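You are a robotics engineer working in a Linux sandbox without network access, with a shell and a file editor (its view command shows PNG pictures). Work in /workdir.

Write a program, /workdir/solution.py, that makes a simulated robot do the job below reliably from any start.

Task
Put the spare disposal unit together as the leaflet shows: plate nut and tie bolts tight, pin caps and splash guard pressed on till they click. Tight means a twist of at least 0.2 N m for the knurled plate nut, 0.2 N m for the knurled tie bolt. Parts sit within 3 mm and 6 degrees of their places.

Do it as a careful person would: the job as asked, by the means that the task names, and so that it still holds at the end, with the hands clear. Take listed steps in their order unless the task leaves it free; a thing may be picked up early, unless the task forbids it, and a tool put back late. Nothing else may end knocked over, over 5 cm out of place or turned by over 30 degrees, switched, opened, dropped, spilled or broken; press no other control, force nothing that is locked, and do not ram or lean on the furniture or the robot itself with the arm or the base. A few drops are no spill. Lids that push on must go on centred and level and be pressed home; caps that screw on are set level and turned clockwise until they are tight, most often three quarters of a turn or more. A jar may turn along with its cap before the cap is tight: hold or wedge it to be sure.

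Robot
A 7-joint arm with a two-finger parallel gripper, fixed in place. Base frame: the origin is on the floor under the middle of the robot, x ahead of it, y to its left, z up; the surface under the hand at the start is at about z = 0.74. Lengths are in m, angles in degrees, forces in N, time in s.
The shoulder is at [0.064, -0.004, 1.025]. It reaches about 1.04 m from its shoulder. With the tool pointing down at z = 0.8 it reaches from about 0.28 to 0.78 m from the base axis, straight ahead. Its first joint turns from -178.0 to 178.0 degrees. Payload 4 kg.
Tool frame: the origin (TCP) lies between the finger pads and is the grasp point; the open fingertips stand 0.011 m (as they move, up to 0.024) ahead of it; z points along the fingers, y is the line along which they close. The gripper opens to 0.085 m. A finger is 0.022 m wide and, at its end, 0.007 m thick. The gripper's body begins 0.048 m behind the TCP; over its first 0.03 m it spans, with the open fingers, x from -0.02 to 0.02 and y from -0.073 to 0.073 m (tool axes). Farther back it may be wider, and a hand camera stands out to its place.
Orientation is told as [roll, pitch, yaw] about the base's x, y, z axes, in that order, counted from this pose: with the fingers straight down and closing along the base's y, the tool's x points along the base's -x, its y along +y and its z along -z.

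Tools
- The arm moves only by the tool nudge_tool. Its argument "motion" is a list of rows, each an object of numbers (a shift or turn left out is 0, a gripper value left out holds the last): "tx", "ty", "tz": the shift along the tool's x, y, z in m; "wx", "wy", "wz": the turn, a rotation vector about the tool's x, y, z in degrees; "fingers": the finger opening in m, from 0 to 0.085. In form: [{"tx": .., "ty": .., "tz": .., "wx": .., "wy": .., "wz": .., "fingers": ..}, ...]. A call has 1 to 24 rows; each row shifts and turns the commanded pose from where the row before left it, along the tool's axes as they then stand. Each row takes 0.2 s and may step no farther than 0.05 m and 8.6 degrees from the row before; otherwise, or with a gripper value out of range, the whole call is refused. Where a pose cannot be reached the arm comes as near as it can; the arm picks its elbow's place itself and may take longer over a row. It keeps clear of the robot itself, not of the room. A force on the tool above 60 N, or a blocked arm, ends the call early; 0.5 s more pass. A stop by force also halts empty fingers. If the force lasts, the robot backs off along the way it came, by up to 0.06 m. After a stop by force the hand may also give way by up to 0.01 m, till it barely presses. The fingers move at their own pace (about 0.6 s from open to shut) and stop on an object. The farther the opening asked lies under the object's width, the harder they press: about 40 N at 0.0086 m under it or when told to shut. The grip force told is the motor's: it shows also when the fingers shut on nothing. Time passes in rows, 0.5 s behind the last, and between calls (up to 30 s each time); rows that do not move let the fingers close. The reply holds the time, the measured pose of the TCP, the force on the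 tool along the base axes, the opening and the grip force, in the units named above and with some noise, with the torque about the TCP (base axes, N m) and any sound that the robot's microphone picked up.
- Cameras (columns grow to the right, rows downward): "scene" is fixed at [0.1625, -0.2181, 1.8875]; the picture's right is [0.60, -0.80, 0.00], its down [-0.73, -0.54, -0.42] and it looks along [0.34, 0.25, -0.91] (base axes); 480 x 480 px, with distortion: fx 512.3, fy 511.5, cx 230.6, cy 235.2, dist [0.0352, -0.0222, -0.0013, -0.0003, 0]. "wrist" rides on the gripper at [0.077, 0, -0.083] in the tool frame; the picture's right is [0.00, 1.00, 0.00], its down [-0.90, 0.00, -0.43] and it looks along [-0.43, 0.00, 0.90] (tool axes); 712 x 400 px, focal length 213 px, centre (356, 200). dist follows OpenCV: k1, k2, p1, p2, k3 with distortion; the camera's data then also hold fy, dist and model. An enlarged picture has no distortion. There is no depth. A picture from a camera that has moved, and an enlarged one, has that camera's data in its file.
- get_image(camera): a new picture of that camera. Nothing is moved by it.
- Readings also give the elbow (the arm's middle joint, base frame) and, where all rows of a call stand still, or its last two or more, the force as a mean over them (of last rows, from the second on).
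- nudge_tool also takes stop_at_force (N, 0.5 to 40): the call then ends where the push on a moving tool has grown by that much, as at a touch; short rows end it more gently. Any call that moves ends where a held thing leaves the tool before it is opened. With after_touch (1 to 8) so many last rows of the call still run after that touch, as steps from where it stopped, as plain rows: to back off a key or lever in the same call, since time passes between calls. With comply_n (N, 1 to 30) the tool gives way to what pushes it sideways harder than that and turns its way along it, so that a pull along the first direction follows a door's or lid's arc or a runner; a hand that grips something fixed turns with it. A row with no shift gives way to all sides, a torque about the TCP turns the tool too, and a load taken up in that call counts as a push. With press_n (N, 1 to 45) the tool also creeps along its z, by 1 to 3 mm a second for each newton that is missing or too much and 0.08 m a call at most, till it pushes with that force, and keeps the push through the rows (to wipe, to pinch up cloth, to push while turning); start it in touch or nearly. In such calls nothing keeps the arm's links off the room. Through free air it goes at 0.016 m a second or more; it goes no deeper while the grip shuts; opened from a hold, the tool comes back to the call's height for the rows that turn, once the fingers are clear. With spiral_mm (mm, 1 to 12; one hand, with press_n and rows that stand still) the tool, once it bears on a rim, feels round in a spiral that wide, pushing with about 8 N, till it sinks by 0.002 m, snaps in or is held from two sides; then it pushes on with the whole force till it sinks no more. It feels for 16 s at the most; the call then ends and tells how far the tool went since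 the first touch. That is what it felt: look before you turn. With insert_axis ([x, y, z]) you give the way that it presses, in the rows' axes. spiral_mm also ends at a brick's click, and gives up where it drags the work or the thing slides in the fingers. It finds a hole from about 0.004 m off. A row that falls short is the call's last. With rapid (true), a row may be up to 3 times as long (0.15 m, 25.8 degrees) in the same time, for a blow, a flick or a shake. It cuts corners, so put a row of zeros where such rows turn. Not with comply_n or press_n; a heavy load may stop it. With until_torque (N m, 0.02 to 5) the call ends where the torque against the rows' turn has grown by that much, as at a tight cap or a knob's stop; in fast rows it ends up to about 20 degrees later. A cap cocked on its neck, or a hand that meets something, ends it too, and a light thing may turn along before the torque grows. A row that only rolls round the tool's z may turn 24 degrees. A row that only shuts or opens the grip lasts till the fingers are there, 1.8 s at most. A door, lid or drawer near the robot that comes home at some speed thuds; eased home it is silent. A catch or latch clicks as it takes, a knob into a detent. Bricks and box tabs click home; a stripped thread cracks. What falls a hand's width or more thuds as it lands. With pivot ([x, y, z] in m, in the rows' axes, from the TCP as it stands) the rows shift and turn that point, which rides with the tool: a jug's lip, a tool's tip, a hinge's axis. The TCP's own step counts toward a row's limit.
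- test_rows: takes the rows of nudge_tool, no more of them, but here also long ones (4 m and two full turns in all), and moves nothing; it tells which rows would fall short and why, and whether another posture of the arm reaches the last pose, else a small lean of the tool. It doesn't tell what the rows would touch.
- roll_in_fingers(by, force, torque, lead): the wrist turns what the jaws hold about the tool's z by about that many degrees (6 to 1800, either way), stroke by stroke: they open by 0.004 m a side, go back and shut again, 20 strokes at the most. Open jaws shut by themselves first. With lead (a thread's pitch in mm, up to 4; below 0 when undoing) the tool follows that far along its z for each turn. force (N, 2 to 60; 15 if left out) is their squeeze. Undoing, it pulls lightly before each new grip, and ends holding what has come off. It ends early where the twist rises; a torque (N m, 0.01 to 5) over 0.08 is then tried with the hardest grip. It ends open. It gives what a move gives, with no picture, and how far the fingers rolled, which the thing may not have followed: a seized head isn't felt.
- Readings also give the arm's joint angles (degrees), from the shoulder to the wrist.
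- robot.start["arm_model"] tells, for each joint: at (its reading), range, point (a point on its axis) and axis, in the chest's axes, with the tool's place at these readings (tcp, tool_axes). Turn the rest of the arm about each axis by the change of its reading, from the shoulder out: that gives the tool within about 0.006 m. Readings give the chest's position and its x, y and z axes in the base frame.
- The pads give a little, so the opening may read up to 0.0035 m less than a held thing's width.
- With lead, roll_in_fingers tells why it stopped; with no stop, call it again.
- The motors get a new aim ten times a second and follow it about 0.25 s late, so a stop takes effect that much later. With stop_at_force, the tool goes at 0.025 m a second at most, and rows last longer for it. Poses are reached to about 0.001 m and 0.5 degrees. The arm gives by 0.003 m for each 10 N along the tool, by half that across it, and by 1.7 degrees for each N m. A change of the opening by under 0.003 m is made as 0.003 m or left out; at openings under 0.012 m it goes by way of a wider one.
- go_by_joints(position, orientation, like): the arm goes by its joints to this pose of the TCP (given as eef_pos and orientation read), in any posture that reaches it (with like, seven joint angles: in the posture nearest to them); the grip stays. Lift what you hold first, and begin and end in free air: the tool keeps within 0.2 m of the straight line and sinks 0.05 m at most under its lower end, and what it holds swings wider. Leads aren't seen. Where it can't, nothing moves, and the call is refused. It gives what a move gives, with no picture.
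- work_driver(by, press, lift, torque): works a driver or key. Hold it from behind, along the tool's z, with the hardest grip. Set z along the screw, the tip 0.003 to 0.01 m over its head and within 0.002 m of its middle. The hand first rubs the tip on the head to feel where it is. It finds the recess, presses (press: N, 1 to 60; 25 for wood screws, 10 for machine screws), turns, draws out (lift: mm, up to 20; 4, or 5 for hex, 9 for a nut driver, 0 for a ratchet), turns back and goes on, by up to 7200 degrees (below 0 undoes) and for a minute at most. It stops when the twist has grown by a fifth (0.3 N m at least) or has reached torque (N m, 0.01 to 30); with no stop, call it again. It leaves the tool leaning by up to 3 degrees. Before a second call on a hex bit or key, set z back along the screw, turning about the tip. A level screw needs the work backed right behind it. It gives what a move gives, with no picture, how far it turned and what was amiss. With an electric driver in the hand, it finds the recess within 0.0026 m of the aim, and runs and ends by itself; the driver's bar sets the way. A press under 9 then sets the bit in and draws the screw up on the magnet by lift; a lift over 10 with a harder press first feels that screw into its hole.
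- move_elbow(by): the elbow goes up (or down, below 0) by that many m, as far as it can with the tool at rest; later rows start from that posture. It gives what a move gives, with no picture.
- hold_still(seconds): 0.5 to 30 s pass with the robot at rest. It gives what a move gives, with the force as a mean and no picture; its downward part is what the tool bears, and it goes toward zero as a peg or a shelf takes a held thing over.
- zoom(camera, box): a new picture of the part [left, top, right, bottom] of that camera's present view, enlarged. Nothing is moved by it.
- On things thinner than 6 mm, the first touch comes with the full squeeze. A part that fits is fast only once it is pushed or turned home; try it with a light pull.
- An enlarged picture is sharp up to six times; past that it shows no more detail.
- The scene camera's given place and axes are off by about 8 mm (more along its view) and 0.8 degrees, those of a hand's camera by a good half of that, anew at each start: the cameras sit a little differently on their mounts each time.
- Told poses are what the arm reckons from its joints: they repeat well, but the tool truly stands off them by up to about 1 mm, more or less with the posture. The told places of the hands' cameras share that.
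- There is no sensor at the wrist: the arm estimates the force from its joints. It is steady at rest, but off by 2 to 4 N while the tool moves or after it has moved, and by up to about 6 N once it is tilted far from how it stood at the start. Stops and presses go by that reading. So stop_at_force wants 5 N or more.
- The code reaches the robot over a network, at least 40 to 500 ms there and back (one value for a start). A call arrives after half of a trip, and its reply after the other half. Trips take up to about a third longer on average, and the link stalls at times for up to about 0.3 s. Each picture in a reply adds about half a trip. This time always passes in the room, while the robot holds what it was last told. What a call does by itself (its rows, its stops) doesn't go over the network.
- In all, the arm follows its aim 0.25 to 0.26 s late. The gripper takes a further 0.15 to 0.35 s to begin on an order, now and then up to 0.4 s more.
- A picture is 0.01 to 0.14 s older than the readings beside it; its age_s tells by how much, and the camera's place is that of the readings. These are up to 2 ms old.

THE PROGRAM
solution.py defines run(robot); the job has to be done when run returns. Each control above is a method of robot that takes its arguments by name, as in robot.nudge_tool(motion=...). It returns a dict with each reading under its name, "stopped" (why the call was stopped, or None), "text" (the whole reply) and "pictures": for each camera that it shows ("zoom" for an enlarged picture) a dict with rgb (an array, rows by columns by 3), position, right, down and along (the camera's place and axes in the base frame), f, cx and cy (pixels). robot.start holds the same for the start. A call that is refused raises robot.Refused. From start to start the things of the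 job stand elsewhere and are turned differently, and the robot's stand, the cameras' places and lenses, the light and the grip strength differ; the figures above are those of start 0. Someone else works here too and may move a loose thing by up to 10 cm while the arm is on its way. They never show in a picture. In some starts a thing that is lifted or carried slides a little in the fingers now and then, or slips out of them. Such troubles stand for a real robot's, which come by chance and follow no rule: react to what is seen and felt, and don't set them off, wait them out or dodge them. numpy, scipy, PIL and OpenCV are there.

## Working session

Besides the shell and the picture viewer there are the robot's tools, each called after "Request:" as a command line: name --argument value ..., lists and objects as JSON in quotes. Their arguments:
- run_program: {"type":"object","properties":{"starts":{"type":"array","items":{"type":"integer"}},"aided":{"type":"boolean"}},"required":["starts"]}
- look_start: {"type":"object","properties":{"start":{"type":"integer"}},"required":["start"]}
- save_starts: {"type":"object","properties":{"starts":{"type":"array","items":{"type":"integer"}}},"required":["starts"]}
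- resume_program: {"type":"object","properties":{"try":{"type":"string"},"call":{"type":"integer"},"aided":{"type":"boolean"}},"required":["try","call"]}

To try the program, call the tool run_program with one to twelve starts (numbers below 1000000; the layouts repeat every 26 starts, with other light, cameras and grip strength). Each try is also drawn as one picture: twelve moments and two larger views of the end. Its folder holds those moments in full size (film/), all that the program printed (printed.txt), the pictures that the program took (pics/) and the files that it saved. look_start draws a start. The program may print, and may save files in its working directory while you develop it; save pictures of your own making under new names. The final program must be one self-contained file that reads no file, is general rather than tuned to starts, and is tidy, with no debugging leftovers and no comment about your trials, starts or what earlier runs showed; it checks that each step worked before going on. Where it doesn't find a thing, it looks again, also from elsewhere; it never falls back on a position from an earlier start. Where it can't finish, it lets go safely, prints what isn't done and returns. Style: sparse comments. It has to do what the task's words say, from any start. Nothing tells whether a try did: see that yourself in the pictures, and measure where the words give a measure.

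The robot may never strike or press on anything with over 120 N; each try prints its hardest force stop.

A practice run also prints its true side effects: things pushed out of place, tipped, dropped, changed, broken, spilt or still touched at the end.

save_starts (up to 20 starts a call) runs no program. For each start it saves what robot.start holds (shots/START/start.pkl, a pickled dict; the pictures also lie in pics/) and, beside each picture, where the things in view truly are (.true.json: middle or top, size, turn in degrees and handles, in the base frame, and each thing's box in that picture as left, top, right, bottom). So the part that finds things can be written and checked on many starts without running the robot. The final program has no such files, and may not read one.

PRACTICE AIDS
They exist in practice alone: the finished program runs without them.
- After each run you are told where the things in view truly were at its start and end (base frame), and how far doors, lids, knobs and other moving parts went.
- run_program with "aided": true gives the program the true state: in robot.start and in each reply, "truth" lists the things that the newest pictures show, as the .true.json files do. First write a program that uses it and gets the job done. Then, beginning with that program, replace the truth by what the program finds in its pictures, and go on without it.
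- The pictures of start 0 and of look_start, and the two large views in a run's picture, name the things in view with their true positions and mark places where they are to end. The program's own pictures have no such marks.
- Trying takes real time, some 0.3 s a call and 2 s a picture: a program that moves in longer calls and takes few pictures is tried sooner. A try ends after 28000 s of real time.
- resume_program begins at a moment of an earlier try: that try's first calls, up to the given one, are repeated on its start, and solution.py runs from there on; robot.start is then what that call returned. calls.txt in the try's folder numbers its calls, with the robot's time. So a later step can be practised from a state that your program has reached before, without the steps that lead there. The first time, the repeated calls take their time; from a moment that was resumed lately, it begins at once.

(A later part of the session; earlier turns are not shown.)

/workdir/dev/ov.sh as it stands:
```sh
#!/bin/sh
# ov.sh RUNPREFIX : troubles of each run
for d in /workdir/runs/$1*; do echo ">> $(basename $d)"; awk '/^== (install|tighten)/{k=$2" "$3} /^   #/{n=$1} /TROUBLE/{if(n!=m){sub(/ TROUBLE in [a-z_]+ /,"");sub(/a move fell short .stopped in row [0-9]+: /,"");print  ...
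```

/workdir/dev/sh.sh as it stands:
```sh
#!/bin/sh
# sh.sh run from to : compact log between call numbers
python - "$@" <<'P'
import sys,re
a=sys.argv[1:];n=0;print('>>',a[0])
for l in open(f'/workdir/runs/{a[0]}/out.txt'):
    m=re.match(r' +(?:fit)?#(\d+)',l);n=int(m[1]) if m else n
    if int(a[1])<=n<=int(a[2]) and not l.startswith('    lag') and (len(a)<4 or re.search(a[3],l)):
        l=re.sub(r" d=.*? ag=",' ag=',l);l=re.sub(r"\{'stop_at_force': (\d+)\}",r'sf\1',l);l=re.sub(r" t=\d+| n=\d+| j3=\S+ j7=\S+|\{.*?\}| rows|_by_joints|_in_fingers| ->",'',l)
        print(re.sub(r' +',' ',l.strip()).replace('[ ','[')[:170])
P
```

Request:
run_program --starts '[103,115,116,117,118,119,120,121,122,123,124,125]'

```text
start 103: the program ran to its end; ended at 2164 s after 662 calls; force stops 0; side effects: none; picture: runs/035_start103/film.png
truly, at the start (base frame, m): shaft seal middle [0.42, -0.085, 0.744], turned -17.0 degrees; turning plate middle [0.511, 0.178, 0.751], turned 5.0 degrees; swivel lug middle [0.453, 0.036, 0.745], turned 29.0 degrees; swivel lug middle [0.472, 0.415, 0.745], turned 105.0 degrees; slotted ring middle [0.483, 0.338, 0.757], turned 89.0 degrees; green gasket middle [0.687, 0.344, 0.755], turned -65.0 degrees; black hopper middle [0.681, -0.201, 0.783], turned -94.0 degrees; mounting ring middle [0.531, -0.419, 0.744], turned 84.0 degrees; knurled plate nut middle [0.679, 0.164, 0.75], turned -9.0 degrees; splash guard middle [0.738, -0.369, 0.748], turned 165.0 degrees; red pin cap middle [0.446, -0.012, 0.745], turned -26.0 degrees; red pin cap middle [0.405, 0.325, 0.745], turned -88.0 degrees; knurled tie bolt middle [0.433, -0.267, 0.77], turned 81.0 degrees; knurled tie bolt middle [0.515, -0.352, 0.752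], turned -156.0 degrees; knurled tie bolt middle [0.563, -0.149, 0.748], turned -68.0 degrees; bolt block middle [0.48, -0.2, 0.76], turned -90.0 degrees
truly, at the end (base frame, m): turning plate middle [0.624, 0.0, 0.844], turned -91.0 degrees; swivel lug middle [0.624, -0.031, 0.842], turned 89.0 degrees; slotted ring middle [0.625, 0.0, 0.842], turned 45.0 degrees; green gasket middle [0.624, -0.001, 0.848], turned -111.0 degrees; black hopper middle [0.609, 0.0, 0.894], turned -90.0 degrees; mounting ring middle [0.624, -0.001, 0.909], turned 49.0 degrees; knurled plate nut middle [0.624, 0.0, 0.859], turned -40.0 degrees; splash guard middle [0.624, 0.0, 0.934], turned -148.0 degrees; red pin cap middle [0.624, -0.031, 0.853], turned -24.0 degrees; knurled tie bolt middle [0.544, 0.0, 0.88], turned 50.0 degrees; knurled tie bolt middle [0.664, 0.07, 0.88], turned 12.0 degrees; knurled tie bolt middle [0.665, -0.069, 0.88], turned 93.0 degrees; disposal unit motor middle [0.611, -0.005, 0.802], turned -90.0 degrees; bolt block middle [0.48, -0.2, 0.76], turned -90.0 degrees
The disposal unit is put together.

start 115: the program ran to its end; ended at 1775 s after 532 calls; force stops 0; side effects: none; picture: runs/035_start115/film.png
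truly, at the start (base frame, m): shaft seal middle [0.665, 0.241, 0.744], turned 139.0 degrees; turning plate middle [0.533, 0.289, 0.751], turned 90.0 degrees; swivel lug middle [0.494, -0.062, 0.745], turned -108.0 degrees; swivel lug middle [0.634, 0.296, 0.745], turned 66.0 degrees; slotted ring middle [0.458, 0.464, 0.757], turned -133.0 degrees; green gasket middle [0.643, 0.422, 0.755], turned -96.0 degrees; black hopper middle [0.796, -0.027, 0.783], turned -20.0 degrees; mounting ring middle [0.482, -0.33, 0.744], turned -78.0 degrees; knurled plate nut middle [0.672, 0.165, 0.75], turned 48.0 degrees; splash guard middle [0.718, -0.242, 0.748], turned -38.0 degrees; red pin cap middle [0.47, 0.207, 0.745], turned 168.0 degrees; red pin cap middle [0.433, 0.356, 0.745], turned 165.0 degrees; knurled tie bolt middle [0.399, 0.248, 0.748], turned 124.0 degrees; knurled tie bolt middle [0.385, -0.307, 0.748], turned 4.0 degrees; knurled tie bolt middle [0.414, -0.197, 0.748], turned -123.0 degrees; bolt block middle [0.43, -0.1, 0.76], turned -90.0 degrees
truly, at the end (base frame, m): turning plate middle [0.575, 0.101, 0.844], turned 89.0 degrees; slotted ring middle [0.575, 0.101, 0.842], turned -166.0 degrees; green gasket middle [0.575, 0.1, 0.848], turned -127.0 degrees; black hopper middle [0.582, 0.088, 0.894], turned 30.0 degrees; mounting ring middle [0.575, 0.101, 0.909], turned -20.0 degrees; knurled plate nut middle [0.575, 0.1, 0.859], turned 29.0 degrees; splash guard middle [0.575, 0.1, 0.934], turned -13.0 degrees; knurled tie bolt middle [0.615, 0.17, 0.88], turned -2.0 degrees; knurled tie bolt middle [0.495, 0.101, 0.88], turned -6.0 degrees; knurled tie bolt middle [0.614, 0.031, 0.88], turned 59.0 degrees; disposal unit motor middle [0.561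, 0.095, 0.802], turned -90.0 degrees; bolt block middle [0.43, -0.1, 0.76], turned -90.0 degrees; leaflet middle [0.846, 0.318, 0.873], turned -91.0 degrees
The disposal unit is put together.

start 116: the program ran to its end; ended at 685 s after 271 calls; force stops 0; side effects: none; picture: runs/035_start116/film.png
truly, at the start (base frame, m): shaft seal middle [0.371, -0.054, 0.744], turned -93.0 degrees; turning plate middle [0.403, 0.069, 0.751], turned 177.0 degrees; swivel lug middle [0.441, 0.212, 0.745], turned -55.0 degrees; swivel lug middle [0.382, 0.328, 0.745], turned -110.0 degrees; slotted ring middle [0.465, 0.453, 0.757], turned -79.0 degrees; green gasket middle [0.62, 0.342, 0.755], turned -82.0 degrees; black hopper middle [0.576, -0.092, 0.783], turned -179.0 degrees; mounting ring middle [0.434, -0.292, 0.744], turned -98.0 degrees; knurled plate nut middle [0.498, 0.339, 0.75], turned 117.0 degrees; splash guard middle [0.781, -0.249, 0.748], turned 2.0 degrees; red pin cap middle [0.682, 0.181, 0.745], turned -76.0 degrees; red pin cap middle [0.597, 0.516, 0.745], turned 64.0 degrees; knurled tie bolt middle [0.553, -0.251, 0.748], turned -8.0 degrees; knurled tie bolt middle [0.428, -0.307, 0.752], turned 135.0 degrees; knurled tie bolt middle [0.749, -0.042, 0.748], turned 177.0 degrees; disposal unit motor middle [0.561, 0.095, 0.802], turned -90.0 degrees
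truly, at the end (base frame, m): turning plate middle [0.574, 0.1, 0.844], turned 90.0 degrees; swivel lug middle [0.574, 0.069, 0.842], turned -90.0 degrees; swivel lug middle [0.575, 0.131, 0.842], turned -91.0 degrees; slotted ring middle [0.465, 0.453, 0.757], turned -79.0 degrees; green gasket middle [0.622, 0.342, 0.755], turned -83.0 degrees; black hopper middle [0.576, -0.092, 0.783], turned -179.0 degrees; mounting ring middle [0.434, -0.292, 0.744], turned -98.0 degrees; knurled plate nut middle [0.575, 0.1, 0.859], turned 70.0 degrees; splash guard middle [0.781, -0.249, 0.748], turned 2.0 degrees; red pin cap middle [0.574, 0.069, 0.853], turned -143.0 degrees; red pin cap middle [0.598, 0.409, 0.751], turned 80.0 degrees; knurled tie bolt middle [0.553, -0.251, 0.748], turned -8.0 degrees; knurled tie bolt middle [0.428, -0.307, 0.752], turned 135.0 degrees; knurled tie bolt middle [0.749, -0.042, 0.748], turned 177.0 degrees; ring rest middle [0.621, 0.342, 0.746], turned -82.0 degrees; leaflet middle [0.836, 0.358, 0.873], turned -90.0 degrees
Stopped, as the fingers did not close on it. Not done: install the pin cap, install the slotted ring, install the gasket, install the hopper, install the tie bolt, screw in the tie bolt, tighten the tie bolt, install the mounting ring, install the splash guard.

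start 117: the program ran to its end; ended at 1696 s after 528 calls; force stops 0; side effects: none; picture: runs/035_start117/film.png
truly, at the start (base frame, m): shaft seal middle [0.346, 0.298, 0.744], turned -126.0 degrees; turning plate middle [0.482, 0.303, 0.751], turned 81.0 degrees; swivel lug middle [0.546, 0.397, 0.745], turned -72.0 degrees; swivel lug middle [0.393, 0.351, 0.745], turned -91.0 degrees; slotted ring middle [0.407, 0.116, 0.757], turned -174.0 degrees; green gasket middle [0.653, 0.362, 0.755], turned -85.0 degrees; black hopper middle [0.74, -0.253, 0.783], turned 86.0 degrees; mounting ring middle [0.45, -0.379, 0.744], turned 70.0 degrees; knurled plate nut middle [0.515, 0.169, 0.75], turned -110.0 degrees; splash guard middle [0.637, -0.41, 0.748], turned 85.0 degrees; red pin cap middle [0.575, 0.216, 0.745], turned -45.0 degrees; red pin cap middle [0.419, 0.477, 0.745], turned -5.0 degrees; knurled tie bolt middle [0.516, -0.11, 0.748], turned 128.0 degrees; knurled tie bolt middle [0.7, 0.03, 0.748], turned 162.0 degrees; knurled tie bolt middle [0.376, -0.198, 0.748], turned -154.0 degrees; disposal unit motor middle [0.561, 0.045, 0.802], turned -90.0 degrees
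truly, at the end (base frame, m): turning plate middle [0.575, 0.051, 0.844], turned 87.0 degrees; swivel lug middle [0.577, 0.081, 0.842], turned -93.0 degrees; slotted ring middle [0.575, 0.05, 0.842], turned 165.0 degrees; green gasket middle [0.575, 0.051, 0.848], turned -86.0 degrees; black hopper middle [0.582, 0.064, 0.894], turned 150.0 degrees; mounting ring middle [0.575, 0.051, 0.909], turned 114.0 degrees; knurled plate nut middle [0.575, 0.051, 0.859], turned -145.0 degrees; splash guard middle [0.575, 0.051, 0.934], turned 122.0 degrees; red pin cap middle [0.577, 0.082, 0.853], turned -77.0 degrees; knurled tie bolt middle [0.615, 0.12, 0.88], turned -49.0 degrees; knurled tie bolt middle [0.615, -0.018, 0.88], turned 146.0 degrees; knurled tie bolt middle [0.495, 0.05, 0.88], turned 114.0 degrees; disposal unit motor middle [0.561, 0.046, 0.802], turned -90.0 degrees; bolt block middle [0.43, -0.15, 0.76], turned -90.0 degrees; leaflet middle [0.846, 0.317, 0.873], turned -89.0 degrees
The disposal unit is put together.

start 118: the program ran to its end; ended at 1956 s after 543 calls; force stops 0; side effects: none; picture: runs/035_start118/film.png
truly, at the start (base frame, m): shaft seal middle [0.264, 0.336, 0.744], turned 141.0 degrees; turning plate middle [0.2, 0.455, 0.751], turned -106.0 degrees; swivel lug middle [0.473, 0.239, 0.745], turned -123.0 degrees; swivel lug middle [0.002, 0.67, 0.745], turned -81.0 degrees; slotted ring middle [0.104, 0.593, 0.757], turned -51.0 degrees; green gasket middle [0.284, 0.626, 0.755], turned -30.0 degrees; black hopper middle [0.672, 0.369, 0.783], turned 22.0 degrees; mounting ring middle [0.589, 0.026, 0.744], turned -27.0 degrees; knurled plate nut middle [0.164, 0.356, 0.75], turned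 -86.0 degrees; splash guard middle [0.743, 0.093, 0.748], turned -152.0 degrees; red pin cap middle [-0.043, 0.571, 0.745], turned 26.0 degrees; red pin cap middle [0.085, 0.483, 0.745], turned 143.0 degrees; knurled tie bolt middle [0.492, 0.491, 0.748], turned 64.0 degrees; knurled tie bolt middle [0.588, 0.159, 0.748], turned -127.0 degrees; knurled tie bolt middle [0.527, 0.084, 0.748], turned 122.0 degrees; bolt block middle [0.445, 0.163, 0.76], turned -45.0 degrees
truly, at the end (base frame, m): turning plate middle [0.406, 0.406, 0.844], turned -46.0 degrees; swivel lug middle [0.385, 0.428, 0.842], turned -45.0 degrees; slotted ring middle [0.406, 0.407, 0.842], turned -90.0 degrees; green gasket middle [0.407, 0.407, 0.848], turned -25.0 degrees; black hopper middle [0.42, 0.403, 0.894], turned 75.0 degrees; mounting ring middle [0.405, 0.407, 0.909], turned -28.0 degrees; knurled plate nut middle [0.406, 0.406, 0.859], turned -132.0 degrees; splash guard middle [0.406, 0.407, 0.934], turned -105.0 degrees; red pin cap middle [0.384, 0.428, 0.853], turned 117.0 degrees; knurled tie bolt middle [0.484, 0.386, 0.88], turned 99.0 degrees; knurled tie bolt middle [0.386, 0.484, 0.88], turned -5.0 degrees; knurled tie bolt middle [0.35, 0.35, 0.88], turned -101.0 degrees; disposal unit motor middle [0.4, 0.393, 0.802], turned -45.0 degrees; bolt block middle [0.445, 0.163, 0.76], turned -45.0 degrees; ring rest middle [0.282, 0.628, 0.746], turned -28.0 degrees; leaflet middle [0.404, 0.786, 0.873], turned -45.0 degrees
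The disposal unit is put together.

start 119: the program ran to its end; ended at 1649 s after 543 calls; force stops 0; side effects: none; picture: runs/035_start119/film.png
truly, at the start (base frame, m): shaft seal middle [0.441, 0.06, 0.744], turned 96.0 degrees; turning plate middle [0.468, 0.255, 0.751], turned -88.0 degrees; swivel lug middle [0.454, -0.03, 0.745], turned -55.0 degrees; swivel lug middle [0.441, 0.18, 0.745], turned -69.0 degrees; slotted ring middle [0.576, 0.521, 0.757], turned 123.0 degrees; green gasket middle [0.622, 0.335, 0.755], turned -90.0 degrees; black hopper middle [0.751, -0.174, 0.783], turned -63.0 degrees; mounting ring middle [0.427, -0.419, 0.744], turned 34.0 degrees; knurled plate nut middle [0.625, 0.205, 0.75], turned -16.0 degrees; splash guard middle [0.721, -0.37, 0.748], turned 0.0 degrees; red pin cap middle [0.692, 0.051, 0.745], turned 63.0 degrees; red pin cap middle [0.507, 0.381, 0.745], turned 12.0 degrees; knurled tie bolt middle [0.385, -0.021, 0.748], turned 44.0 degrees; knurled tie bolt middle [0.37, 0.205, 0.748], turned -14.0 degrees; knurled tie bolt middle [0.52, -0.106, 0.748], turned -8.0 degrees; disposal unit motor middle [0.561, 0.045, 0.802], turned -90.0 degrees
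truly, at the end (base frame, m): turning plate middle [0.575, 0.05, 0.844], turned -90.0 degrees; swivel lug middle [0.575, 0.081, 0.842], turned -90.0 degrees; slotted ring middle [0.574, 0.051, 0.842], turned 90.0 degrees; green gasket middle [0.574, 0.05, 0.848], turned -126.0 degrees; black hopper middle [0.56, 0.05, 0.894], turned -90.0 degrees; mounting ring middle [0.576, 0.05, 0.909], turned 78.0 degrees; knurled plate nut middle [0.575, 0.05, 0.859], turned -43.0 degrees; splash guard middle [0.575, 0.05, 0.934], turned 31.0 degrees; red pin cap middle [0.575, 0.081, 0.853], turned -20.0 degrees; knurled tie bolt middle [0.495, 0.05, 0.88], turned 140.0 degrees; knurled tie bolt middle [0.615, 0.12, 0.88], turned 39.0 degrees; knurled tie bolt middle [0.615, -0.019, 0.88], turned 129.0 degrees; disposal unit motor middle [0.561, 0.045, 0.802], turned -90.0 degrees; bolt block middle [0.43, -0.149, 0.76], turned -90.0 degrees; ring rest middle [0.625, 0.334, 0.746], turned -92.0 degrees; leaflet middle [0.842, 0.32, 0.873], turned -90.0 degrees
The disposal unit is put together.

start 120: the program ran to its end; ended at 1632 s after 499 calls; force stops 0; side effects: none; picture: runs/035_start120/film.png
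truly, at the start (base frame, m): shaft seal middle [0.765, 0.021, 0.744], turned 33.0 degrees; turning plate middle [0.502, 0.25, 0.751], turned -89.0 degrees; swivel lug middle [0.425, 0.011, 0.745], turned -103.0 degrees; swivel lug middle [0.426, 0.209, 0.745], turned 41.0 degrees; slotted ring middle [0.48, 0.411, 0.757], turned 160.0 degrees; green gasket middle [0.663, 0.301, 0.755], turned -98.0 degrees; black hopper middle [0.792, -0.15, 0.783], turned -110.0 degrees; mounting ring middle [0.443, -0.365, 0.744], turned 94.0 degrees; knurled plate nut middle [0.533, -0.113, 0.75], turned 58.0 degrees; splash guard middle [0.649, -0.363, 0.748], turned -69.0 degrees; red pin cap middle [0.433, 0.081, 0.745], turned -138.0 degrees; red pin cap middle [0.404, 0.281, 0.745], turned -5.0 degrees; knurled tie bolt middle [0.367, -0.181, 0.748], turned -172.0 degrees; knurled tie bolt middle [0.498, -0.184, 0.748], turned 112.0 degrees; knurled tie bolt middle [0.612, -0.2, 0.748], turned -126.0 degrees; disposal unit motor middle [0.561, 0.045, 0.802], turned -90.0 degrees
truly, at the end (base frame, m): turning plate middle [0.575, 0.05, 0.844], turned -91.0 degrees; swivel lug middle [0.575, 0.081, 0.842], turned 89.0 degrees; slotted ring middle [0.575, 0.05, 0.842], turned 120.0 degrees; green gasket middle [0.575, 0.05, 0.848], turned -113.0 degrees; black hopper middle [0.559, 0.05, 0.894], turned -90.0 degrees; mounting ring middle [0.575, 0.05, 0.909], turned 123.0 degrees; knurled plate nut middle [0.575, 0.05, 0.859], turned 57.0 degrees; splash guard middle [0.574, 0.05, 0.934], turned -17.0 degrees; red pin cap middle [0.576, 0.081, 0.853], turned -29.0 degrees; knurled tie bolt middle [0.495, 0.05, 0.88], turned 132.0 degrees; knurled tie bolt middle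 [0.615, 0.12, 0.88], turned -56.0 degrees; knurled tie bolt middle [0.615, -0.019, 0.88], turned 157.0 degrees; disposal unit motor middle [0.561, 0.045, 0.802], turned -90.0 degrees; bolt block middle [0.43, -0.15, 0.76], turned -90.0 degrees; ring rest middle [0.663, 0.301, 0.746], turned -98.0 degrees
The disposal unit is put together.

start 121: the program ran to its end; ended at 1864 s after 582 calls; force stops 0; side effects: none; picture: runs/035_start121/film.png
truly, at the start (base frame, m): shaft seal middle [0.715, 0.018, 0.744], turned 53.0 degrees; turning plate middle [0.559, 0.156, 0.751], turned 8.0 degrees; swivel lug middle [0.456, 0.043, 0.745], turned -83.0 degrees; swivel lug middle [0.652, 0.444, 0.745], turned -60.0 degrees; slotted ring middle [0.474, 0.404, 0.757], turned -149.0 degrees; green gasket middle [0.66, 0.29, 0.755], turned -90.0 degrees; black hopper middle [0.722, -0.237, 0.783], turned 117.0 degrees; mounting ring middle [0.446, -0.43, 0.744], turned -106.0 degrees; knurled plate nut middle [0.4, 0.135, 0.75], turned -161.0 degrees; splash guard middle [0.659, -0.462, 0.748], turned -56.0 degrees; red pin cap middle [0.443, 0.192, 0.745], turned 94.0 degrees; red pin cap middle [0.413, 0.282, 0.745], turned -137.0 degrees; knurled tie bolt middle [0.743, -0.031, 0.748], turned -28.0 degrees; knurled tie bolt middle [0.451, -0.509, 0.748], turned -52.0 degrees; knurled tie bolt middle [0.498, -0.159, 0.748], turned -20.0 degrees; bolt block middle [0.43, -0.2, 0.76], turned -90.0 degrees
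truly, at the end (base frame, m): turning plate middle [0.575, 0.001, 0.844], turned -95.0 degrees; swivel lug middle [0.573, -0.03, 0.842], turned -95.0 degrees; slotted ring middle [0.575, 0.001, 0.842], turned 165.0 degrees; green gasket middle [0.574, 0.001, 0.848], turned -128.0 degrees; black hopper middle [0.583, 0.013, 0.894], turned 150.0 degrees; mounting ring middle [0.575, 0.0, 0.909], turned -48.0 degrees; knurled plate nut middle [0.575, 0.0, 0.859], turned 164.0 degrees; splash guard middle [0.575, 0.0, 0.934], turned -15.0 degrees; red pin cap middle [0.573, -0.03, 0.853], turned 53.0 degrees; knurled tie bolt middle [0.615, 0.07, 0.88], turned 135.0 degrees; knurled tie bolt middle [0.495, 0.001, 0.88], turned 41.0 degrees; knurled tie bolt middle [0.615, -0.069, 0.88], turned 100.0 degrees; disposal unit motor middle [0.561, -0.005, 0.802], turned -90.0 degrees; bolt block middle [0.43, -0.2, 0.76], turned -90.0 degrees; ring rest middle [0.662, 0.286, 0.746], turned -92.0 degrees
The disposal unit is put together.

start 122: the program ran to its end; ended at 1915 s after 612 calls; force stops 0; side effects: none; picture: runs/035_start122/film.png
truly, at the start (base frame, m): shaft seal middle [0.023, 0.618, 0.744], turned 44.0 degrees; turning plate middle [0.21, 0.427, 0.751], turned 82.0 degrees; swivel lug middle [0.404, 0.621, 0.745], turned 50.0 degrees; swivel lug middle [0.144, 0.577, 0.745], turned 96.0 degrees; slotted ring middle [0.001, 0.753, 0.757], turned -151.0 degrees; green gasket middle [0.178, 0.807, 0.755], turned -36.0 degrees; black hopper middle [0.494, 0.398, 0.783], turned 139.0 degrees; mounting ring middle [0.597, 0.187, 0.744], turned -78.0 degrees; knurled plate nut middle [0.251, 0.62, 0.75], turned 136.0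 degrees; splash guard middle [0.751, 0.327, 0.748], turned 177.0 degrees; red pin cap middle [0.191, 0.603, 0.745], turned 148.0 degrees; red pin cap middle [0.072, 0.61, 0.745], turned -143.0 degrees; knurled tie bolt middle [0.474, 0.147, 0.748], turned -127.0 degrees; knurled tie bolt middle [0.535, 0.197, 0.752], turned -101.0 degrees; knurled tie bolt middle [0.314, 0.314, 0.748], turned -152.0 degrees; disposal unit motor middle [0.33, 0.535, 0.802], turned -45.0 degrees
truly, at the end (base frame, m): turning plate middle [0.336, 0.549, 0.844], turned 135.0 degrees; swivel lug middle [0.358, 0.527, 0.842], turned 134.0 degrees; slotted ring middle [0.337, 0.549, 0.842], turned -180.0 degrees; green gasket middle [0.336, 0.549, 0.848], turned -57.0 degrees; black hopper middle [0.333, 0.563, 0.894], turned -165.0 degrees; mounting ring middle [0.336, 0.549, 0.909], turned -33.0 degrees; knurled plate nut middle [0.336, 0.549, 0.859], turned 93.0 degrees; splash guard middle [0.336, 0.549, 0.934], turned -148.0 degrees; red pin cap middle [0.358, 0.527, 0.853], turned -89.0 degrees; knurled tie bolt middle [0.28, 0.492, 0.88], turned -153.0 degrees; knurled tie bolt middle [0.315, 0.626, 0.88], turned -59.0 degrees; knurled tie bolt middle [0.413, 0.528, 0.88], turned 160.0 degrees; disposal unit motor middle [0.33, 0.536, 0.802], turned -45.0 degrees; bolt block middle [0.389, 0.317, 0.76], turned -42.0 degrees; leaflet middle [0.345, 0.918, 0.873], turned -47.0 degrees; ring rest middle [0.18, 0.806, 0.746], turned -38.0 degrees
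The disposal unit is put together.

start 123: the program ran to its end; ended at 1852 s after 549 calls; force stops 0; side effects: none; picture: runs/035_start123/film.png
truly, at the start (base frame, m): shaft seal middle [0.273, 0.402, 0.744], turned -50.0 degrees; turning plate middle [0.316, 0.494, 0.751], turned -88.0 degrees; swivel lug middle [0.301, 0.66, 0.745], turned 86.0 degrees; swivel lug middle [0.518, 0.418, 0.745], turned 1.0 degrees; slotted ring middle [0.334, 0.796, 0.757], turned 113.0 degrees; green gasket middle [0.503, 0.63, 0.755], turned -93.0 degrees; black hopper middle [0.588, 0.114, 0.783], turned -10.0 degrees; mounting ring middle [0.346, -0.056, 0.744], turned 111.0 degrees; knurled plate nut middle [0.575, 0.283, 0.75], turned -109.0 degrees; splash guard middle [0.517, -0.07, 0.748], turned 170.0 degrees; red pin cap middle [0.234, 0.691, 0.745], turned -36.0 degrees; red pin cap middle [0.366, 0.643, 0.745], turned -102.0 degrees; knurled tie bolt middle [0.353, 0.144, 0.748], turned 150.0 degrees; knurled tie bolt middle [0.421, 0.464, 0.748], turned -100.0 degrees; knurled tie bolt middle [0.236, -0.019, 0.748], turned -17.0 degrees; bolt block middle [0.28, 0.15, 0.76], turned -90.0 degrees
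truly, at the end (base frame, m): turning plate middle [0.425, 0.35, 0.844], turned -90.0 degrees; slotted ring middle [0.426, 0.35, 0.842], turned 90.0 degrees; green gasket middle [0.425, 0.351, 0.848], turned -128.0 degrees; black hopper middle [0.432, 0.337, 0.894], turned 30.0 degrees; mounting ring middle [0.425, 0.35, 0.909], turned 138.0 degrees; knurled plate nut middle [0.425, 0.35, 0.859], turned -111.0 degrees; splash guard middle [0.425, 0.35, 0.934], turned -150.0 degrees; knurled tie bolt middle [0.465, 0.419, 0.88], turned 3.0 degrees; knurled tie bolt middle [0.465, 0.281, 0.88], turned 90.0 degrees; knurled tie bolt middle [0.345, 0.35, 0.88], turned 26.0 degrees; disposal unit motor middle [0.412, 0.345, 0.802], turned -90.0 degrees; bolt block middle [0.28, 0.15, 0.76], turned -90.0 degrees; ring rest middle [0.503, 0.627, 0.746], turned -95.0 degrees; leaflet middle [0.686, 0.627, 0.873], turned -89.0 degrees
The disposal unit is put together.

start 124: the program ran to its end; ended at 2064 s after 665 calls; force stops 0; side effects: none; picture: runs/035_start124/film.png
truly, at the start (base frame, m): shaft seal middle [0.41, 0.574, 0.744], turned 119.0 degrees; turning plate middle [0.375, 0.294, 0.751], turned -3.0 degrees; swivel lug middle [0.388, 0.193, 0.745], turned -18.0 degrees; swivel lug middle [0.403, 0.144, 0.745], turned 179.0 degrees; slotted ring middle [0.467, 0.464, 0.757], turned -94.0 degrees; green gasket middle [0.61, 0.39, 0.755], turned -90.0 degrees; black hopper middle [0.53, -0.115, 0.783], turned -170.0 degrees; mounting ring middle [0.401, -0.316, 0.744], turned -89.0 degrees; knurled plate nut middle [0.703, 0.001, 0.75], turned -60.0 degrees; splash guard middle [0.577, -0.361, 0.748], turned 36.0 degrees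; red pin cap middle [0.327, 0.431, 0.745], turned 160.0 degrees; red pin cap middle [0.457, 0.335, 0.745], turned -163.0 degrees; knurled tie bolt middle [0.474, 0.246, 0.748], turned 163.0 degrees; knurled tie bolt middle [0.36, 0.061, 0.748], turned -18.0 degrees; knurled tie bolt middle [0.741, -0.288, 0.748], turned 140.0 degrees; disposal unit motor middle [0.511, 0.095, 0.802], turned -90.0 degrees
truly, at the end (base frame, m): turning plate middle [0.525, 0.1, 0.844], turned -91.0 degrees; swivel lug middle [0.525, 0.069, 0.842], turned 89.0 degrees; slotted ring middle [0.525, 0.1, 0.842], turned -135.0 degrees; green gasket middle [0.525, 0.101, 0.848], turned -112.0 degrees; black hopper middle [0.532, 0.113, 0.894], turned 150.0 degrees; mounting ring middle [0.524, 0.1, 0.909], turned -29.0 degrees; knurled plate nut middle [0.525, 0.1, 0.859], turned -61.0 degrees; splash guard middle [0.525, 0.1, 0.934], turned 88.0 degrees; red pin cap middle [0.525, 0.069, 0.853], turned 165.0 degrees; knurled tie bolt middle [0.565, 0.031, 0.88], turned 111.0 degrees; knurled tie bolt middle [0.565, 0.169, 0.88], turned 16.0 degrees; knurled tie bolt middle [0.445, 0.1, 0.88], turned -130.0 degrees; disposal unit motor middle [0.511, 0.095, 0.802], turned -90.0 degrees; bolt block middle [0.38, -0.099, 0.76], turned -90.0 degrees; leaflet middle [0.784, 0.316, 0.873], turned -90.0 degrees; ring rest middle [0.608, 0.386, 0.746], turned -88.0 degrees
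The disposal unit is put together.

start 125: the program ran to its end; ended at 3082 s after 975 calls; force stops 0; side effects: none; picture: runs/035_start125/film.png
truly, at the start (base frame, m): shaft seal middle [0.374, 0.303, 0.744], turned -93.0 degrees; turning plate middle [0.409, 0.081, 0.751], turned -13.0 degrees; swivel lug middle [0.479, 0.374, 0.745], turned -18.0 degrees; swivel lug middle [0.572, 0.259, 0.745], turned 164.0 degrees; slotted ring middle [0.504, 0.491, 0.757], turned 170.0 degrees; green gasket middle [0.654, 0.427, 0.755], turned -78.0 degrees; black hopper middle [0.632, -0.102, 0.783], turned -87.0 degrees; mounting ring middle [0.459, -0.309, 0.744], turned -62.0 degrees; knurled plate nut middle [0.739, 0.103, 0.75], turned -80.0 degrees; splash guard middle [0.759, -0.283, 0.748], turned -176.0 degrees; red pin cap middle [0.717, 0.162, 0.745], turned -103.0 degrees; red pin cap middle [0.632, 0.305, 0.745], turned -64.0 degrees; knurled tie bolt middle [0.443, -0.204, 0.748], turned -83.0 degrees; knurled tie bolt middle [0.494, -0.182, 0.748], turned -177.0 degrees; knurled tie bolt middle [0.49, -0.077, 0.748], turned 51.0 degrees; bolt block middle [0.43, -0.1, 0.76], turned -90.0 degrees
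truly, at the end (base frame, m): turning plate middle [0.554, 0.111, 0.844], turned -66.0 degrees; swivel lug middle [0.566, 0.083, 0.842], turned -66.0 degrees; swivel lug middle [0.541, 0.139, 0.842], turned -67.0 degrees; slotted ring middle [0.554, 0.112, 0.842], turned 161.0 degrees; black hopper middle [0.54, 0.104, 0.894], turned -64.0 degrees; mounting ring middle [0.459, -0.309, 0.744], turned -62.0 degrees; knurled plate nut middle [0.554, 0.111, 0.859], turned -72.0 degrees; splash guard middle [0.759, -0.283, 0.748], turned -176.0 degrees; red pin cap middle [0.566, 0.083, 0.853], turned -79.0 degrees; red pin cap middle [0.541, 0.139, 0.853], turned -59.0 degrees; knurled tie bolt middle [0.559, 0.191, 0.88], turned 55.0 degrees; knurled tie bolt middle [0.482, 0.076, 0.886], turned 59.0 degrees; knurled tie bolt middle [0.62, 0.067, 0.88], turned -163.0 degrees; disposal unit motor middle [0.544, 0.101, 0.802], turned -64.0 degrees; ring rest middle [0.655, 0.425, 0.746], turned -79.0 degrees; leaflet middle [0.847, 0.403, 0.873], turned -91.0 degrees
Stopped, as a move fell short (stopped in row 7: the arm was blocked; the commanded pose is now the measured one). Not done: screw in the tie bolt, tighten the tie bolt, install the mounting ring, install the splash guard.
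```

```bash
cd /workdir/dev; ./ov.sh 035 16 | grep -v '^END' | cut -c1-100
```

```text
>> 035_start103
#383 install bolt : the held thing left the tool; the commanded pose i
#604 install mount : the held thing left the tool; the commanded pose i
#653 press guard
The disposal unit is put together.
>> 035_start115
#266 regrasp bolt
#523 press guard
The disposal unit is put together.
>> 035_start116
#189 install cap : the held thing left the tool; the commanded pose i
#199 install cap : it lies otherwise than it seemed
#202 regrasp cap
#209 install cap : the fingers did not close on it
#220 install cap : it lies otherwise than it seemed
#229 regrasp cap
#237 install cap : the fingers did not close on it
#242 regrasp cap
#242 install cap : it lies where the hand cannot take it
#253 install cap : it lies otherwise than it seemed
#262 regrasp cap
#270 install cap : the fingers did not close on it
Stopped, as the fingers did not close on it. Not done: insta
>> 035_start117
#319 regrasp bolt
#519 press guard
The disposal unit is put together.
>> 035_start118
#60 install seal : the hand has no room there
#361 regrasp bolt
#532 press guard
The disposal unit is put together.
>> 035_start119
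#329 regrasp bolt
#533 press guard
The disposal unit is put together.
>> 035_start120
#320 regrasp bolt
#490 press guard
The disposal unit is put together.
>> 035_start121
#207 install lug : it does not go into its place
#208 install lug : the hand has no room there
#412 install bolt : the held thing left the tool; the commanded pose i
#573 press guard
The disposal unit is put together.
>> 035_start122
#85 install nut : the held thing left the tool; the commanded pose i
#95 install nut : it lies otherwise than it seemed
#98 regrasp nut
#105 install nut : the fingers did not close on it
#184 install lug : the held thing left the tool; the commanded pose i
#219 install cap : the held thing left the tool; the commanded pose i
#246 regrasp cap
#348 regrasp bolt
#603 press guard
The disposal unit is put together.
>> 035_start123
#234 install ring : the fingers did not close on it
#539 press guard
The disposal unit is put together.
>> 035_start124
#284 install gasket : it is not seen in its place
#301 install gasket : the fingers did not close on it
#384 regrasp bolt
#656 press guard
The disposal unit is put together.
>> 035_start125
#124 install lug : the fingers did not close on it
#167 regrasp lug
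#241 install lug : no grasp brings it to its place
#243 regrasp lug
#313 install lug : no grasp brings it to its place
#315 regrasp lug
#484 regrasp bolt
#600 install bolt : it is not seen in its place
#627 install bolt : it slipped out of the fingers
#659 regrasp bolt
#683 install bolt : it had to be moved first
#689 regrasp bolt
#762 install bolt : it is not seen in its place
#821 install bolt : the arm was blocked; the commanded pose is now the
#822 install bolt : the held thing left the tool; the commanded pose i
#961 install bolt : the arm was blocked; the commanded pose is now the
```

```bash
cd /workdir/dev; grep -n "== screw_in bolt" ../runs/035_start125/out.txt | head -4; awk '/== screw_in bolt/{p=1} p' ../runs/035_start125/out.txt | head -50 | cut -c1-260
```

```text
1117:== screw_in bolt (call 740, real 2072)
1132:== screw_in bolt (call 752, real 2359)
1149:== screw_in bolt (call 765, real 2684)
1281:== screw_in bolt (call 824, real 3111)
== screw_in bolt (call 740, real 2072)
   #741 t=1592 4 rows f=35.0  -> [ 488.   119.8 1038.9] F[0.0, -2.4, -1.3] w=35.5/0 j3=-1 j7=47   
   #742 t=1594 go_by_joints  -> [ 523.9   76.  1002.7] F[1.3, -1.4, -2.6] w=35.5/0 j3=0 j7=22   
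   #743 t=1596 go_by_joints  -> [ 614.8   30.3 1039.3] F[-0.5, -0.1, -0.5] w=35.5/0 j3=0 j7=-3   
   #744 t=1597 4 rows  -> [615.   30.6 959.4] F[-1.0, 0.6, -0.3] w=35.5/0 j3=0 j7=-2   
   #745 t=1599 4 rows {'stop_at_force': 8} -> [614.6  30.3 940.8] F[-0.6, 0.9, -1.6] w=35.5/0 j3=0 j7=-2   
   #746 t=1661 roll_in_fingers {'by': 1800, 'torque': 0.45, 'lead': 1.0} -> [614.5  31.7 940.1] F[-0.5, 0.0, -3.3] w=37.6/0 j3=43 j7=-163 fingers rolled: 900.0| strokes: 6  
   #747 t=1733 roll_in_fingers {'by': 1248.0, 'torque': 0.45, 'lead': 1.0} -> [614.6  31.7 940.2] F[-1.2, 0.1, -0.5] w=37.6/0 j3=43 j7=-164 fingers rolled: 900.0| strokes: 6  
   #748 t=1734 1 rows {'stop_at_force': 8} -> [614.7  31.6 935.6] F[-1.4, 0.3, -0.1] w=37.6/0 j3=43 j7=-163   
   #749 t=1766 roll_in_fingers {'by': 348.0, 'torque': 0.45, 'lead': 1.0} -> [614.3  31.7 935.4] F[1.3, 0.2, -2.0] w=37.6/0 j3=40 j7=-153 fingers rolled: 348.0| strokes: 3  
   #750 t=1766 1 rows f=37.0  -> [614.3  31.7 935.4] F[1.4, 0.2, -1.9] w=37.6/0 j3=40 j7=-153   
   #751 t=1768 4 rows  -> [613.6  31.5 970.6] F[-1.3, -0.4, -1.2] w=37.6/0 j3=41 j7=-154   
 fit#752 inspect bolt [613.99  31.69 836.34] tilt 0.5 yaw -90.0 d=[-0.05  0.66 -0.84] tool d=[-0.09  0.66  0.83] r=[-0.39  0.32 -0.  ] ag=0.46 n=171 
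 fit#752 inspect bolt [612.95  29.16 836.81] tilt 2.0 yaw -90.0 d=[0.05 0.1  0.09] tool d=[-0.07  0.08 -0.09] r=[-0.02 -0.04  0.  ] ag=0.41 n=174 
 truth []
== screw_in bolt (call 752, real 2359)
   #753 t=1771 2 rows f=35.0  -> [613.9  31.6 998.8] F[0.4, -0.8, -0.5] w=34.8/0 j3=41 j7=-155   
   #754 t=1778 go_by_joints  -> [614.6 169.5 998.7] F[1.6, -1.2, -0.8] w=34.8/0 j3=1 j7=-16   
   #755 t=1780 3 rows  -> [614.6 169.3 958.7] F[0.7, -2.5, -2.0] w=34.8/0 j3=1 j7=-16   
   #756 t=1781 4 rows {'stop_at_force': 8} -> [614.8 169.2 941.1] F[-0.3, -1.2, 0.6] w=34.8/0 j3=1 j7=-16   
   #757 t=1843 roll_in_fingers {'by': 1800, 'torque': 0.45, 'lead': 1.0} -> [612.8 170.2 940.5] F[-0.1, 0.7, -1.4] w=37.6/0 j3=37 j7=-160 fingers rolled: 880.0| strokes: 6  
   #758 t=1844 1 rows {'stop_at_force': 8} -> [612.  170.1 938.1] F[-0.2, 1.0, -2.2] w=37.6/0 j3=37 j7=-160   
   #759 t=1916 roll_in_fingers {'by': 1268.0, 'torque': 0.45, 'lead': 1.0} -> [612.5 170.5 936.5] F[-2.5, 0.8, -0.4] w=37.6/0 j3=38 j7=-161 fingers rolled: 900.0| strokes: 6  
   #760 t=1959 roll_in_fingers {'by': 368.0, 'torque': 0.45, 'lead': 1.0} -> [612.9 170.8 936.4] F[-0.8, 0.4, -0.8] w=37.6/0 j3=-3 j7=-8 fingers rolled: 368.0| strokes: 4  
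   #761 t=1959 1 rows f=37.0  -> [612.9 170.8 936.4] F[-1.1, 0.5, -0.8] w=37.6/0 j3=-3 j7=-8   
   #762 t=1961 4 rows  -> [612.3 170.7 971.4] F[0.7, -1.4, -0.4] w=37.6/0 j3=-3 j7=-8   
 fit#763 inspect bolt [614.06 169.68 836.94] tilt 0.1 yaw -90.0 d=[ 0.03  0.09 -0.24] tool d=[ 0.04 -0.09  0.24] r=[-0.03  0.08  0.  ] ag=0.30 n=157 
 fit#763 inspect bolt [604.18 163.07 846.06] tilt 12.1 yaw -89.4 d=[-0.09 -0.1   0.13] tool d=[-0.1   0.08 -0.13] r=[-0.1  -0.12 -0.  ] ag=0.26 n=136 
 TROUBLE in screw_in it is not seen in its place
== recover (call 763, real 2682)
   #764 t=1964 1 rows f=45.6  -> [612.3 170.6 971.2] F[0.7, -1.3, -0.4] w=45.6/0 j3=-3 j7=-8   
   #765 t=1965 4 rows  -> [ 613.2  170.7 1011. ] F[0.5, 0.2, -2.7] w=45.6/0 j3=-3 j7=-8   
== screw_in bolt (call 765, real 2684)
== install bolt (call 765, real 2684)
== search bolt (call 765, real 2684)
   #766 t=1967 2 rows f=85.0  -> [ 613.2  170.7 1010.9] F[0.4, 0.1, -2.7] w=85.1/0 j3=-3 j7=-8   
   #767 t=1972 go_by_joints  -> [ 596.3  228.3 1050.9] F[-0.3, -1.7, -1.8] w=85.1/0 j3=1 j7=-100   
   #768 t=1973 2 rows  -> [ 596.2  228.3 1051. ] F[-0.4, -1.6, -1.7] w=85.1/0 j3=1 j7=-100   
 fit#770 confirm bolt [717.54 356.97 742.59] tilt 82.6 yaw -176.5 d=[-0.  0.  0.] tool d=[-0.  0. -0.] r=[0. 0. 0.] ag=0.25 n=266 
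   sure 0.30
 fit#771 confirm bolt [616.62 359.   742.58] tilt 82.6 yaw 7.3 d=[0. 0. 0.] tool d=[-0. -0. -0.] r=[ 0.  0. -0.] ag=0.29 n=272 
   sure 0.34
 fit#772 confirm bolt [556.63 124.04 871.85] tilt 101.1 yaw -172.9 d=[-0.  0. -0.] tool d=[-0.  0. -0.] r=[-0. -0. -0.] ag=0.39 n=159 
   sure 0.44
   #773 t=2004 go_by_joints  -> [ 689.3  220.1 1050.4] F[-1.1, 0.4, -2.3] w=85.1/0 j3=3 j7=-96   
   #774 t=2006 2 rows  -> [ 689.1  220.3 1050.8] F[-1.0, 0.3, -2.3] w=85.1/0 j3=3 j7=-96   
 fit#776 confirm bolt [628.93 159.49 830.12] tilt 83.7 yaw -80.6 d=[ 0.  0. -0.] tool d=[-0. -0.  0.] r=[ 0. -0. -0.] ag=0.23 n=247 
   sure 0.28
 fit#777 confirm bolt [753.57 337.84 742.59] tilt 82.6 yaw -99.6 d=[0. 0. 0.] tool d=[ 0. -0. -0.] r=[-0.  0. -0.] ag=0.17 n=230 
   sure 0.22
```

```bash
cd /workdir/dev; ./sh.sh 035_start116 184 242 'fit|plan|TROUBLE in (install|pick)|==|f=|sf' | cut -c1-160
```

```text
>> 035_start116
fit#185 confirm cap [596.95 516.24 740.04] tilt 0.0 yaw 0.0 ag=0.75
#188 1 f=5.0 [597.1 515.3 769.1] F[1.1, -1.3, -0.1] w=13.9/32
TROUBLE in install a move fell short (stopped in row 5: the held thing left the tool; the commanded pose is now the measured one)
== recover (call 189, real 855)
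#190 1 f=12.8 [593.4 465.7 814.3] F[1.7, -3.3, 0.2] w=12.7/0
== install cap (call 191, real 857)
== search cap (call 191, real 857)
#192 2 f=85.0 [593.5 465.6 865.5] F[1.0, -1.1, -0.7] w=84.8/0
fit#196 confirm cap [600.44 408.86 748.16] tilt 6.5 yaw 0.0 ag=0.93
plan cap [600.44 408.86 748.16] tilt 6.5 yaw 0.0 pick lean 9 q=[33. 66. 0. 46. -9. 69. -90.] place lean 15 q=[5. 38. 0. 87. -18. 55. -86.] 0.3s
#197 2 f=24.0 [543. 500.2 975.3] F[1.0, -1.8, 0.0] w=24.0/0
fit#200 confirm cap [600.44 407.89 747.26] tilt 0.0 yaw -0.3 ag=0.86
TROUBLE in install it lies otherwise than it seemed
== recover (call 200, real 871)
#201 1 f=32.0 [600.7 409.2 822.1] F[2.0, -2.0, 0.6] w=31.9/0
== install cap (call 202, real 873)
plan cap None 0.3s
== regrasp cap (call 202, real 873)
plan cap None 0.3s
== draw_out cap (call 202, real 874)
#203 2 f=21.0 [600.8 409.2 865. ] F[0.6, -1.5, 0.7] w=21.1/0
fit#206 confirm cap [599.94 409.22 747.34] tilt 0.0 yaw -0.3 ag=0.71
#209 1 f=2.0 [599.1 414.1 781.5] F[1.6, -1.7, 4.3] w=1.6/0
TROUBLE in install the fingers did not close on it
== recover (call 209, real 892)
#210 1 f=9.6 [599.6 414.2 781.6] F[2.2, -1.7, 3.4] w=10.0/0
== install cap (call 211, real 894)
== search cap (call 211, real 894)
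#212 3 f=85.0 [598.7 413.6 865.5] F[2.3, -1.7, 0.0] w=85.2/0
fit#216 confirm cap [598.85 409.59 751.52] tilt 0.0 yaw -0.0 ag=0.89
plan cap [598.85 409.59 751.52] tilt 0.0 yaw -0.0 pick lean 22 q=[48. 66. 0. 48. 24. 69. 78.] place lean 22 q=[27. 42. 0. 81. 24. 64. 65.] 0.4s
#217 2 f=24.0 [637.3 360.7 974.9] F[0.9, -2.1, -1.2] w=24.0/0
fit#221 confirm cap [597.02 410.9 747.67] tilt 0.8 yaw -0.0 ag=0.81
TROUBLE in install it lies otherwise than it seemed
== recover (call 221, real 910)
#222 1 f=32.0 [594.2 413.9 826.5] F[2.0, -1.4, 0.7] w=31.9/0
== install cap (call 223, real 913)
plan cap [597.02 410.9 747.67] tilt 0.8 yaw -0.0 pick lean 21 q=[46. 80. 0. 16. 18. 95. -121.] place lean 22 q=[26. 46. 0. 74. 21. 72. -125.] 0.5s
#224 2 f=24.0 [594.2 414. 866. ] F[0.8, -2.3, 0.3] w=24.0/0
fit#227 confirm cap [598.87 409.32 747.33] tilt 0.0 yaw -0.0 ag=0.85
TROUBLE in install it lies otherwise than it seemed
== recover (call 227, real 925)
#228 1 f=32.0 [595.3 415.7 822.6] F[0.4, -2.5, 1.0] w=31.9/0
== install cap (call 229, real 927)
plan cap None 0.5s
== regrasp cap (call 229, real 928)
plan cap None 0.4s
== draw_out cap (call 229, real 929)
#230 2 f=21.0 [595.2 416.5 865.2] F[2.2, -0.6, 0.1] w=21.1/0
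fit#234 confirm cap [598.73 409.88 747.4 ] tilt 0.0 yaw -0.0 ag=0.72
#237 1 f=2.0 [598. 414.5 781. ] F[0.8, -1.4, 3.9] w=0.0/6
TROUBLE in install the fingers did not close on it
== recover (call 237, real 948)
#238 1 f=8.0 [598.4 414.4 781.2] F[1.9, -0.6, 4.5] w=7.9/0
== install cap (call 239, real 950)
== search cap (call 239, real 950)
#240 3 f=85.0 [597.8 414.1 865. ] F[1.8, -1.2, -1.9] w=85.2/0
```

```bash
cd /workdir/dev; export PYTHONPATH=.:$PYTHONPATH; cat sheet.py; python sheet.py 035_start116 196 200 206 221; cp /tmp/a.png /tmp/b.png; python sheet.py 035_start125 600 752 763 124 166 240
```

```text
from lib import *
ims=[];scale=float(os.environ.get('S',.7))
for a in sys.argv[1:]:
    if '_' in a: r=a;continue
    fs=sorted(glob.glob(f'/workdir/runs/{r}/f{int(a):03d}_*.jpg')) or glob.glob(f'/workdir/runs/{r}/pics/{int(a):03d}_*.png')
    ims.append(cv2.imread(fs[0])[...,::-1])
sheet(ims,3,scale=scale)Traceback (most recent call last):
  File "/workdir/dev/sheet.py", line 6, in <module>
    ims.append(cv2.imread(fs[0])[...,::-1])
                          ~~^^^
IndexError: list index out of range
```

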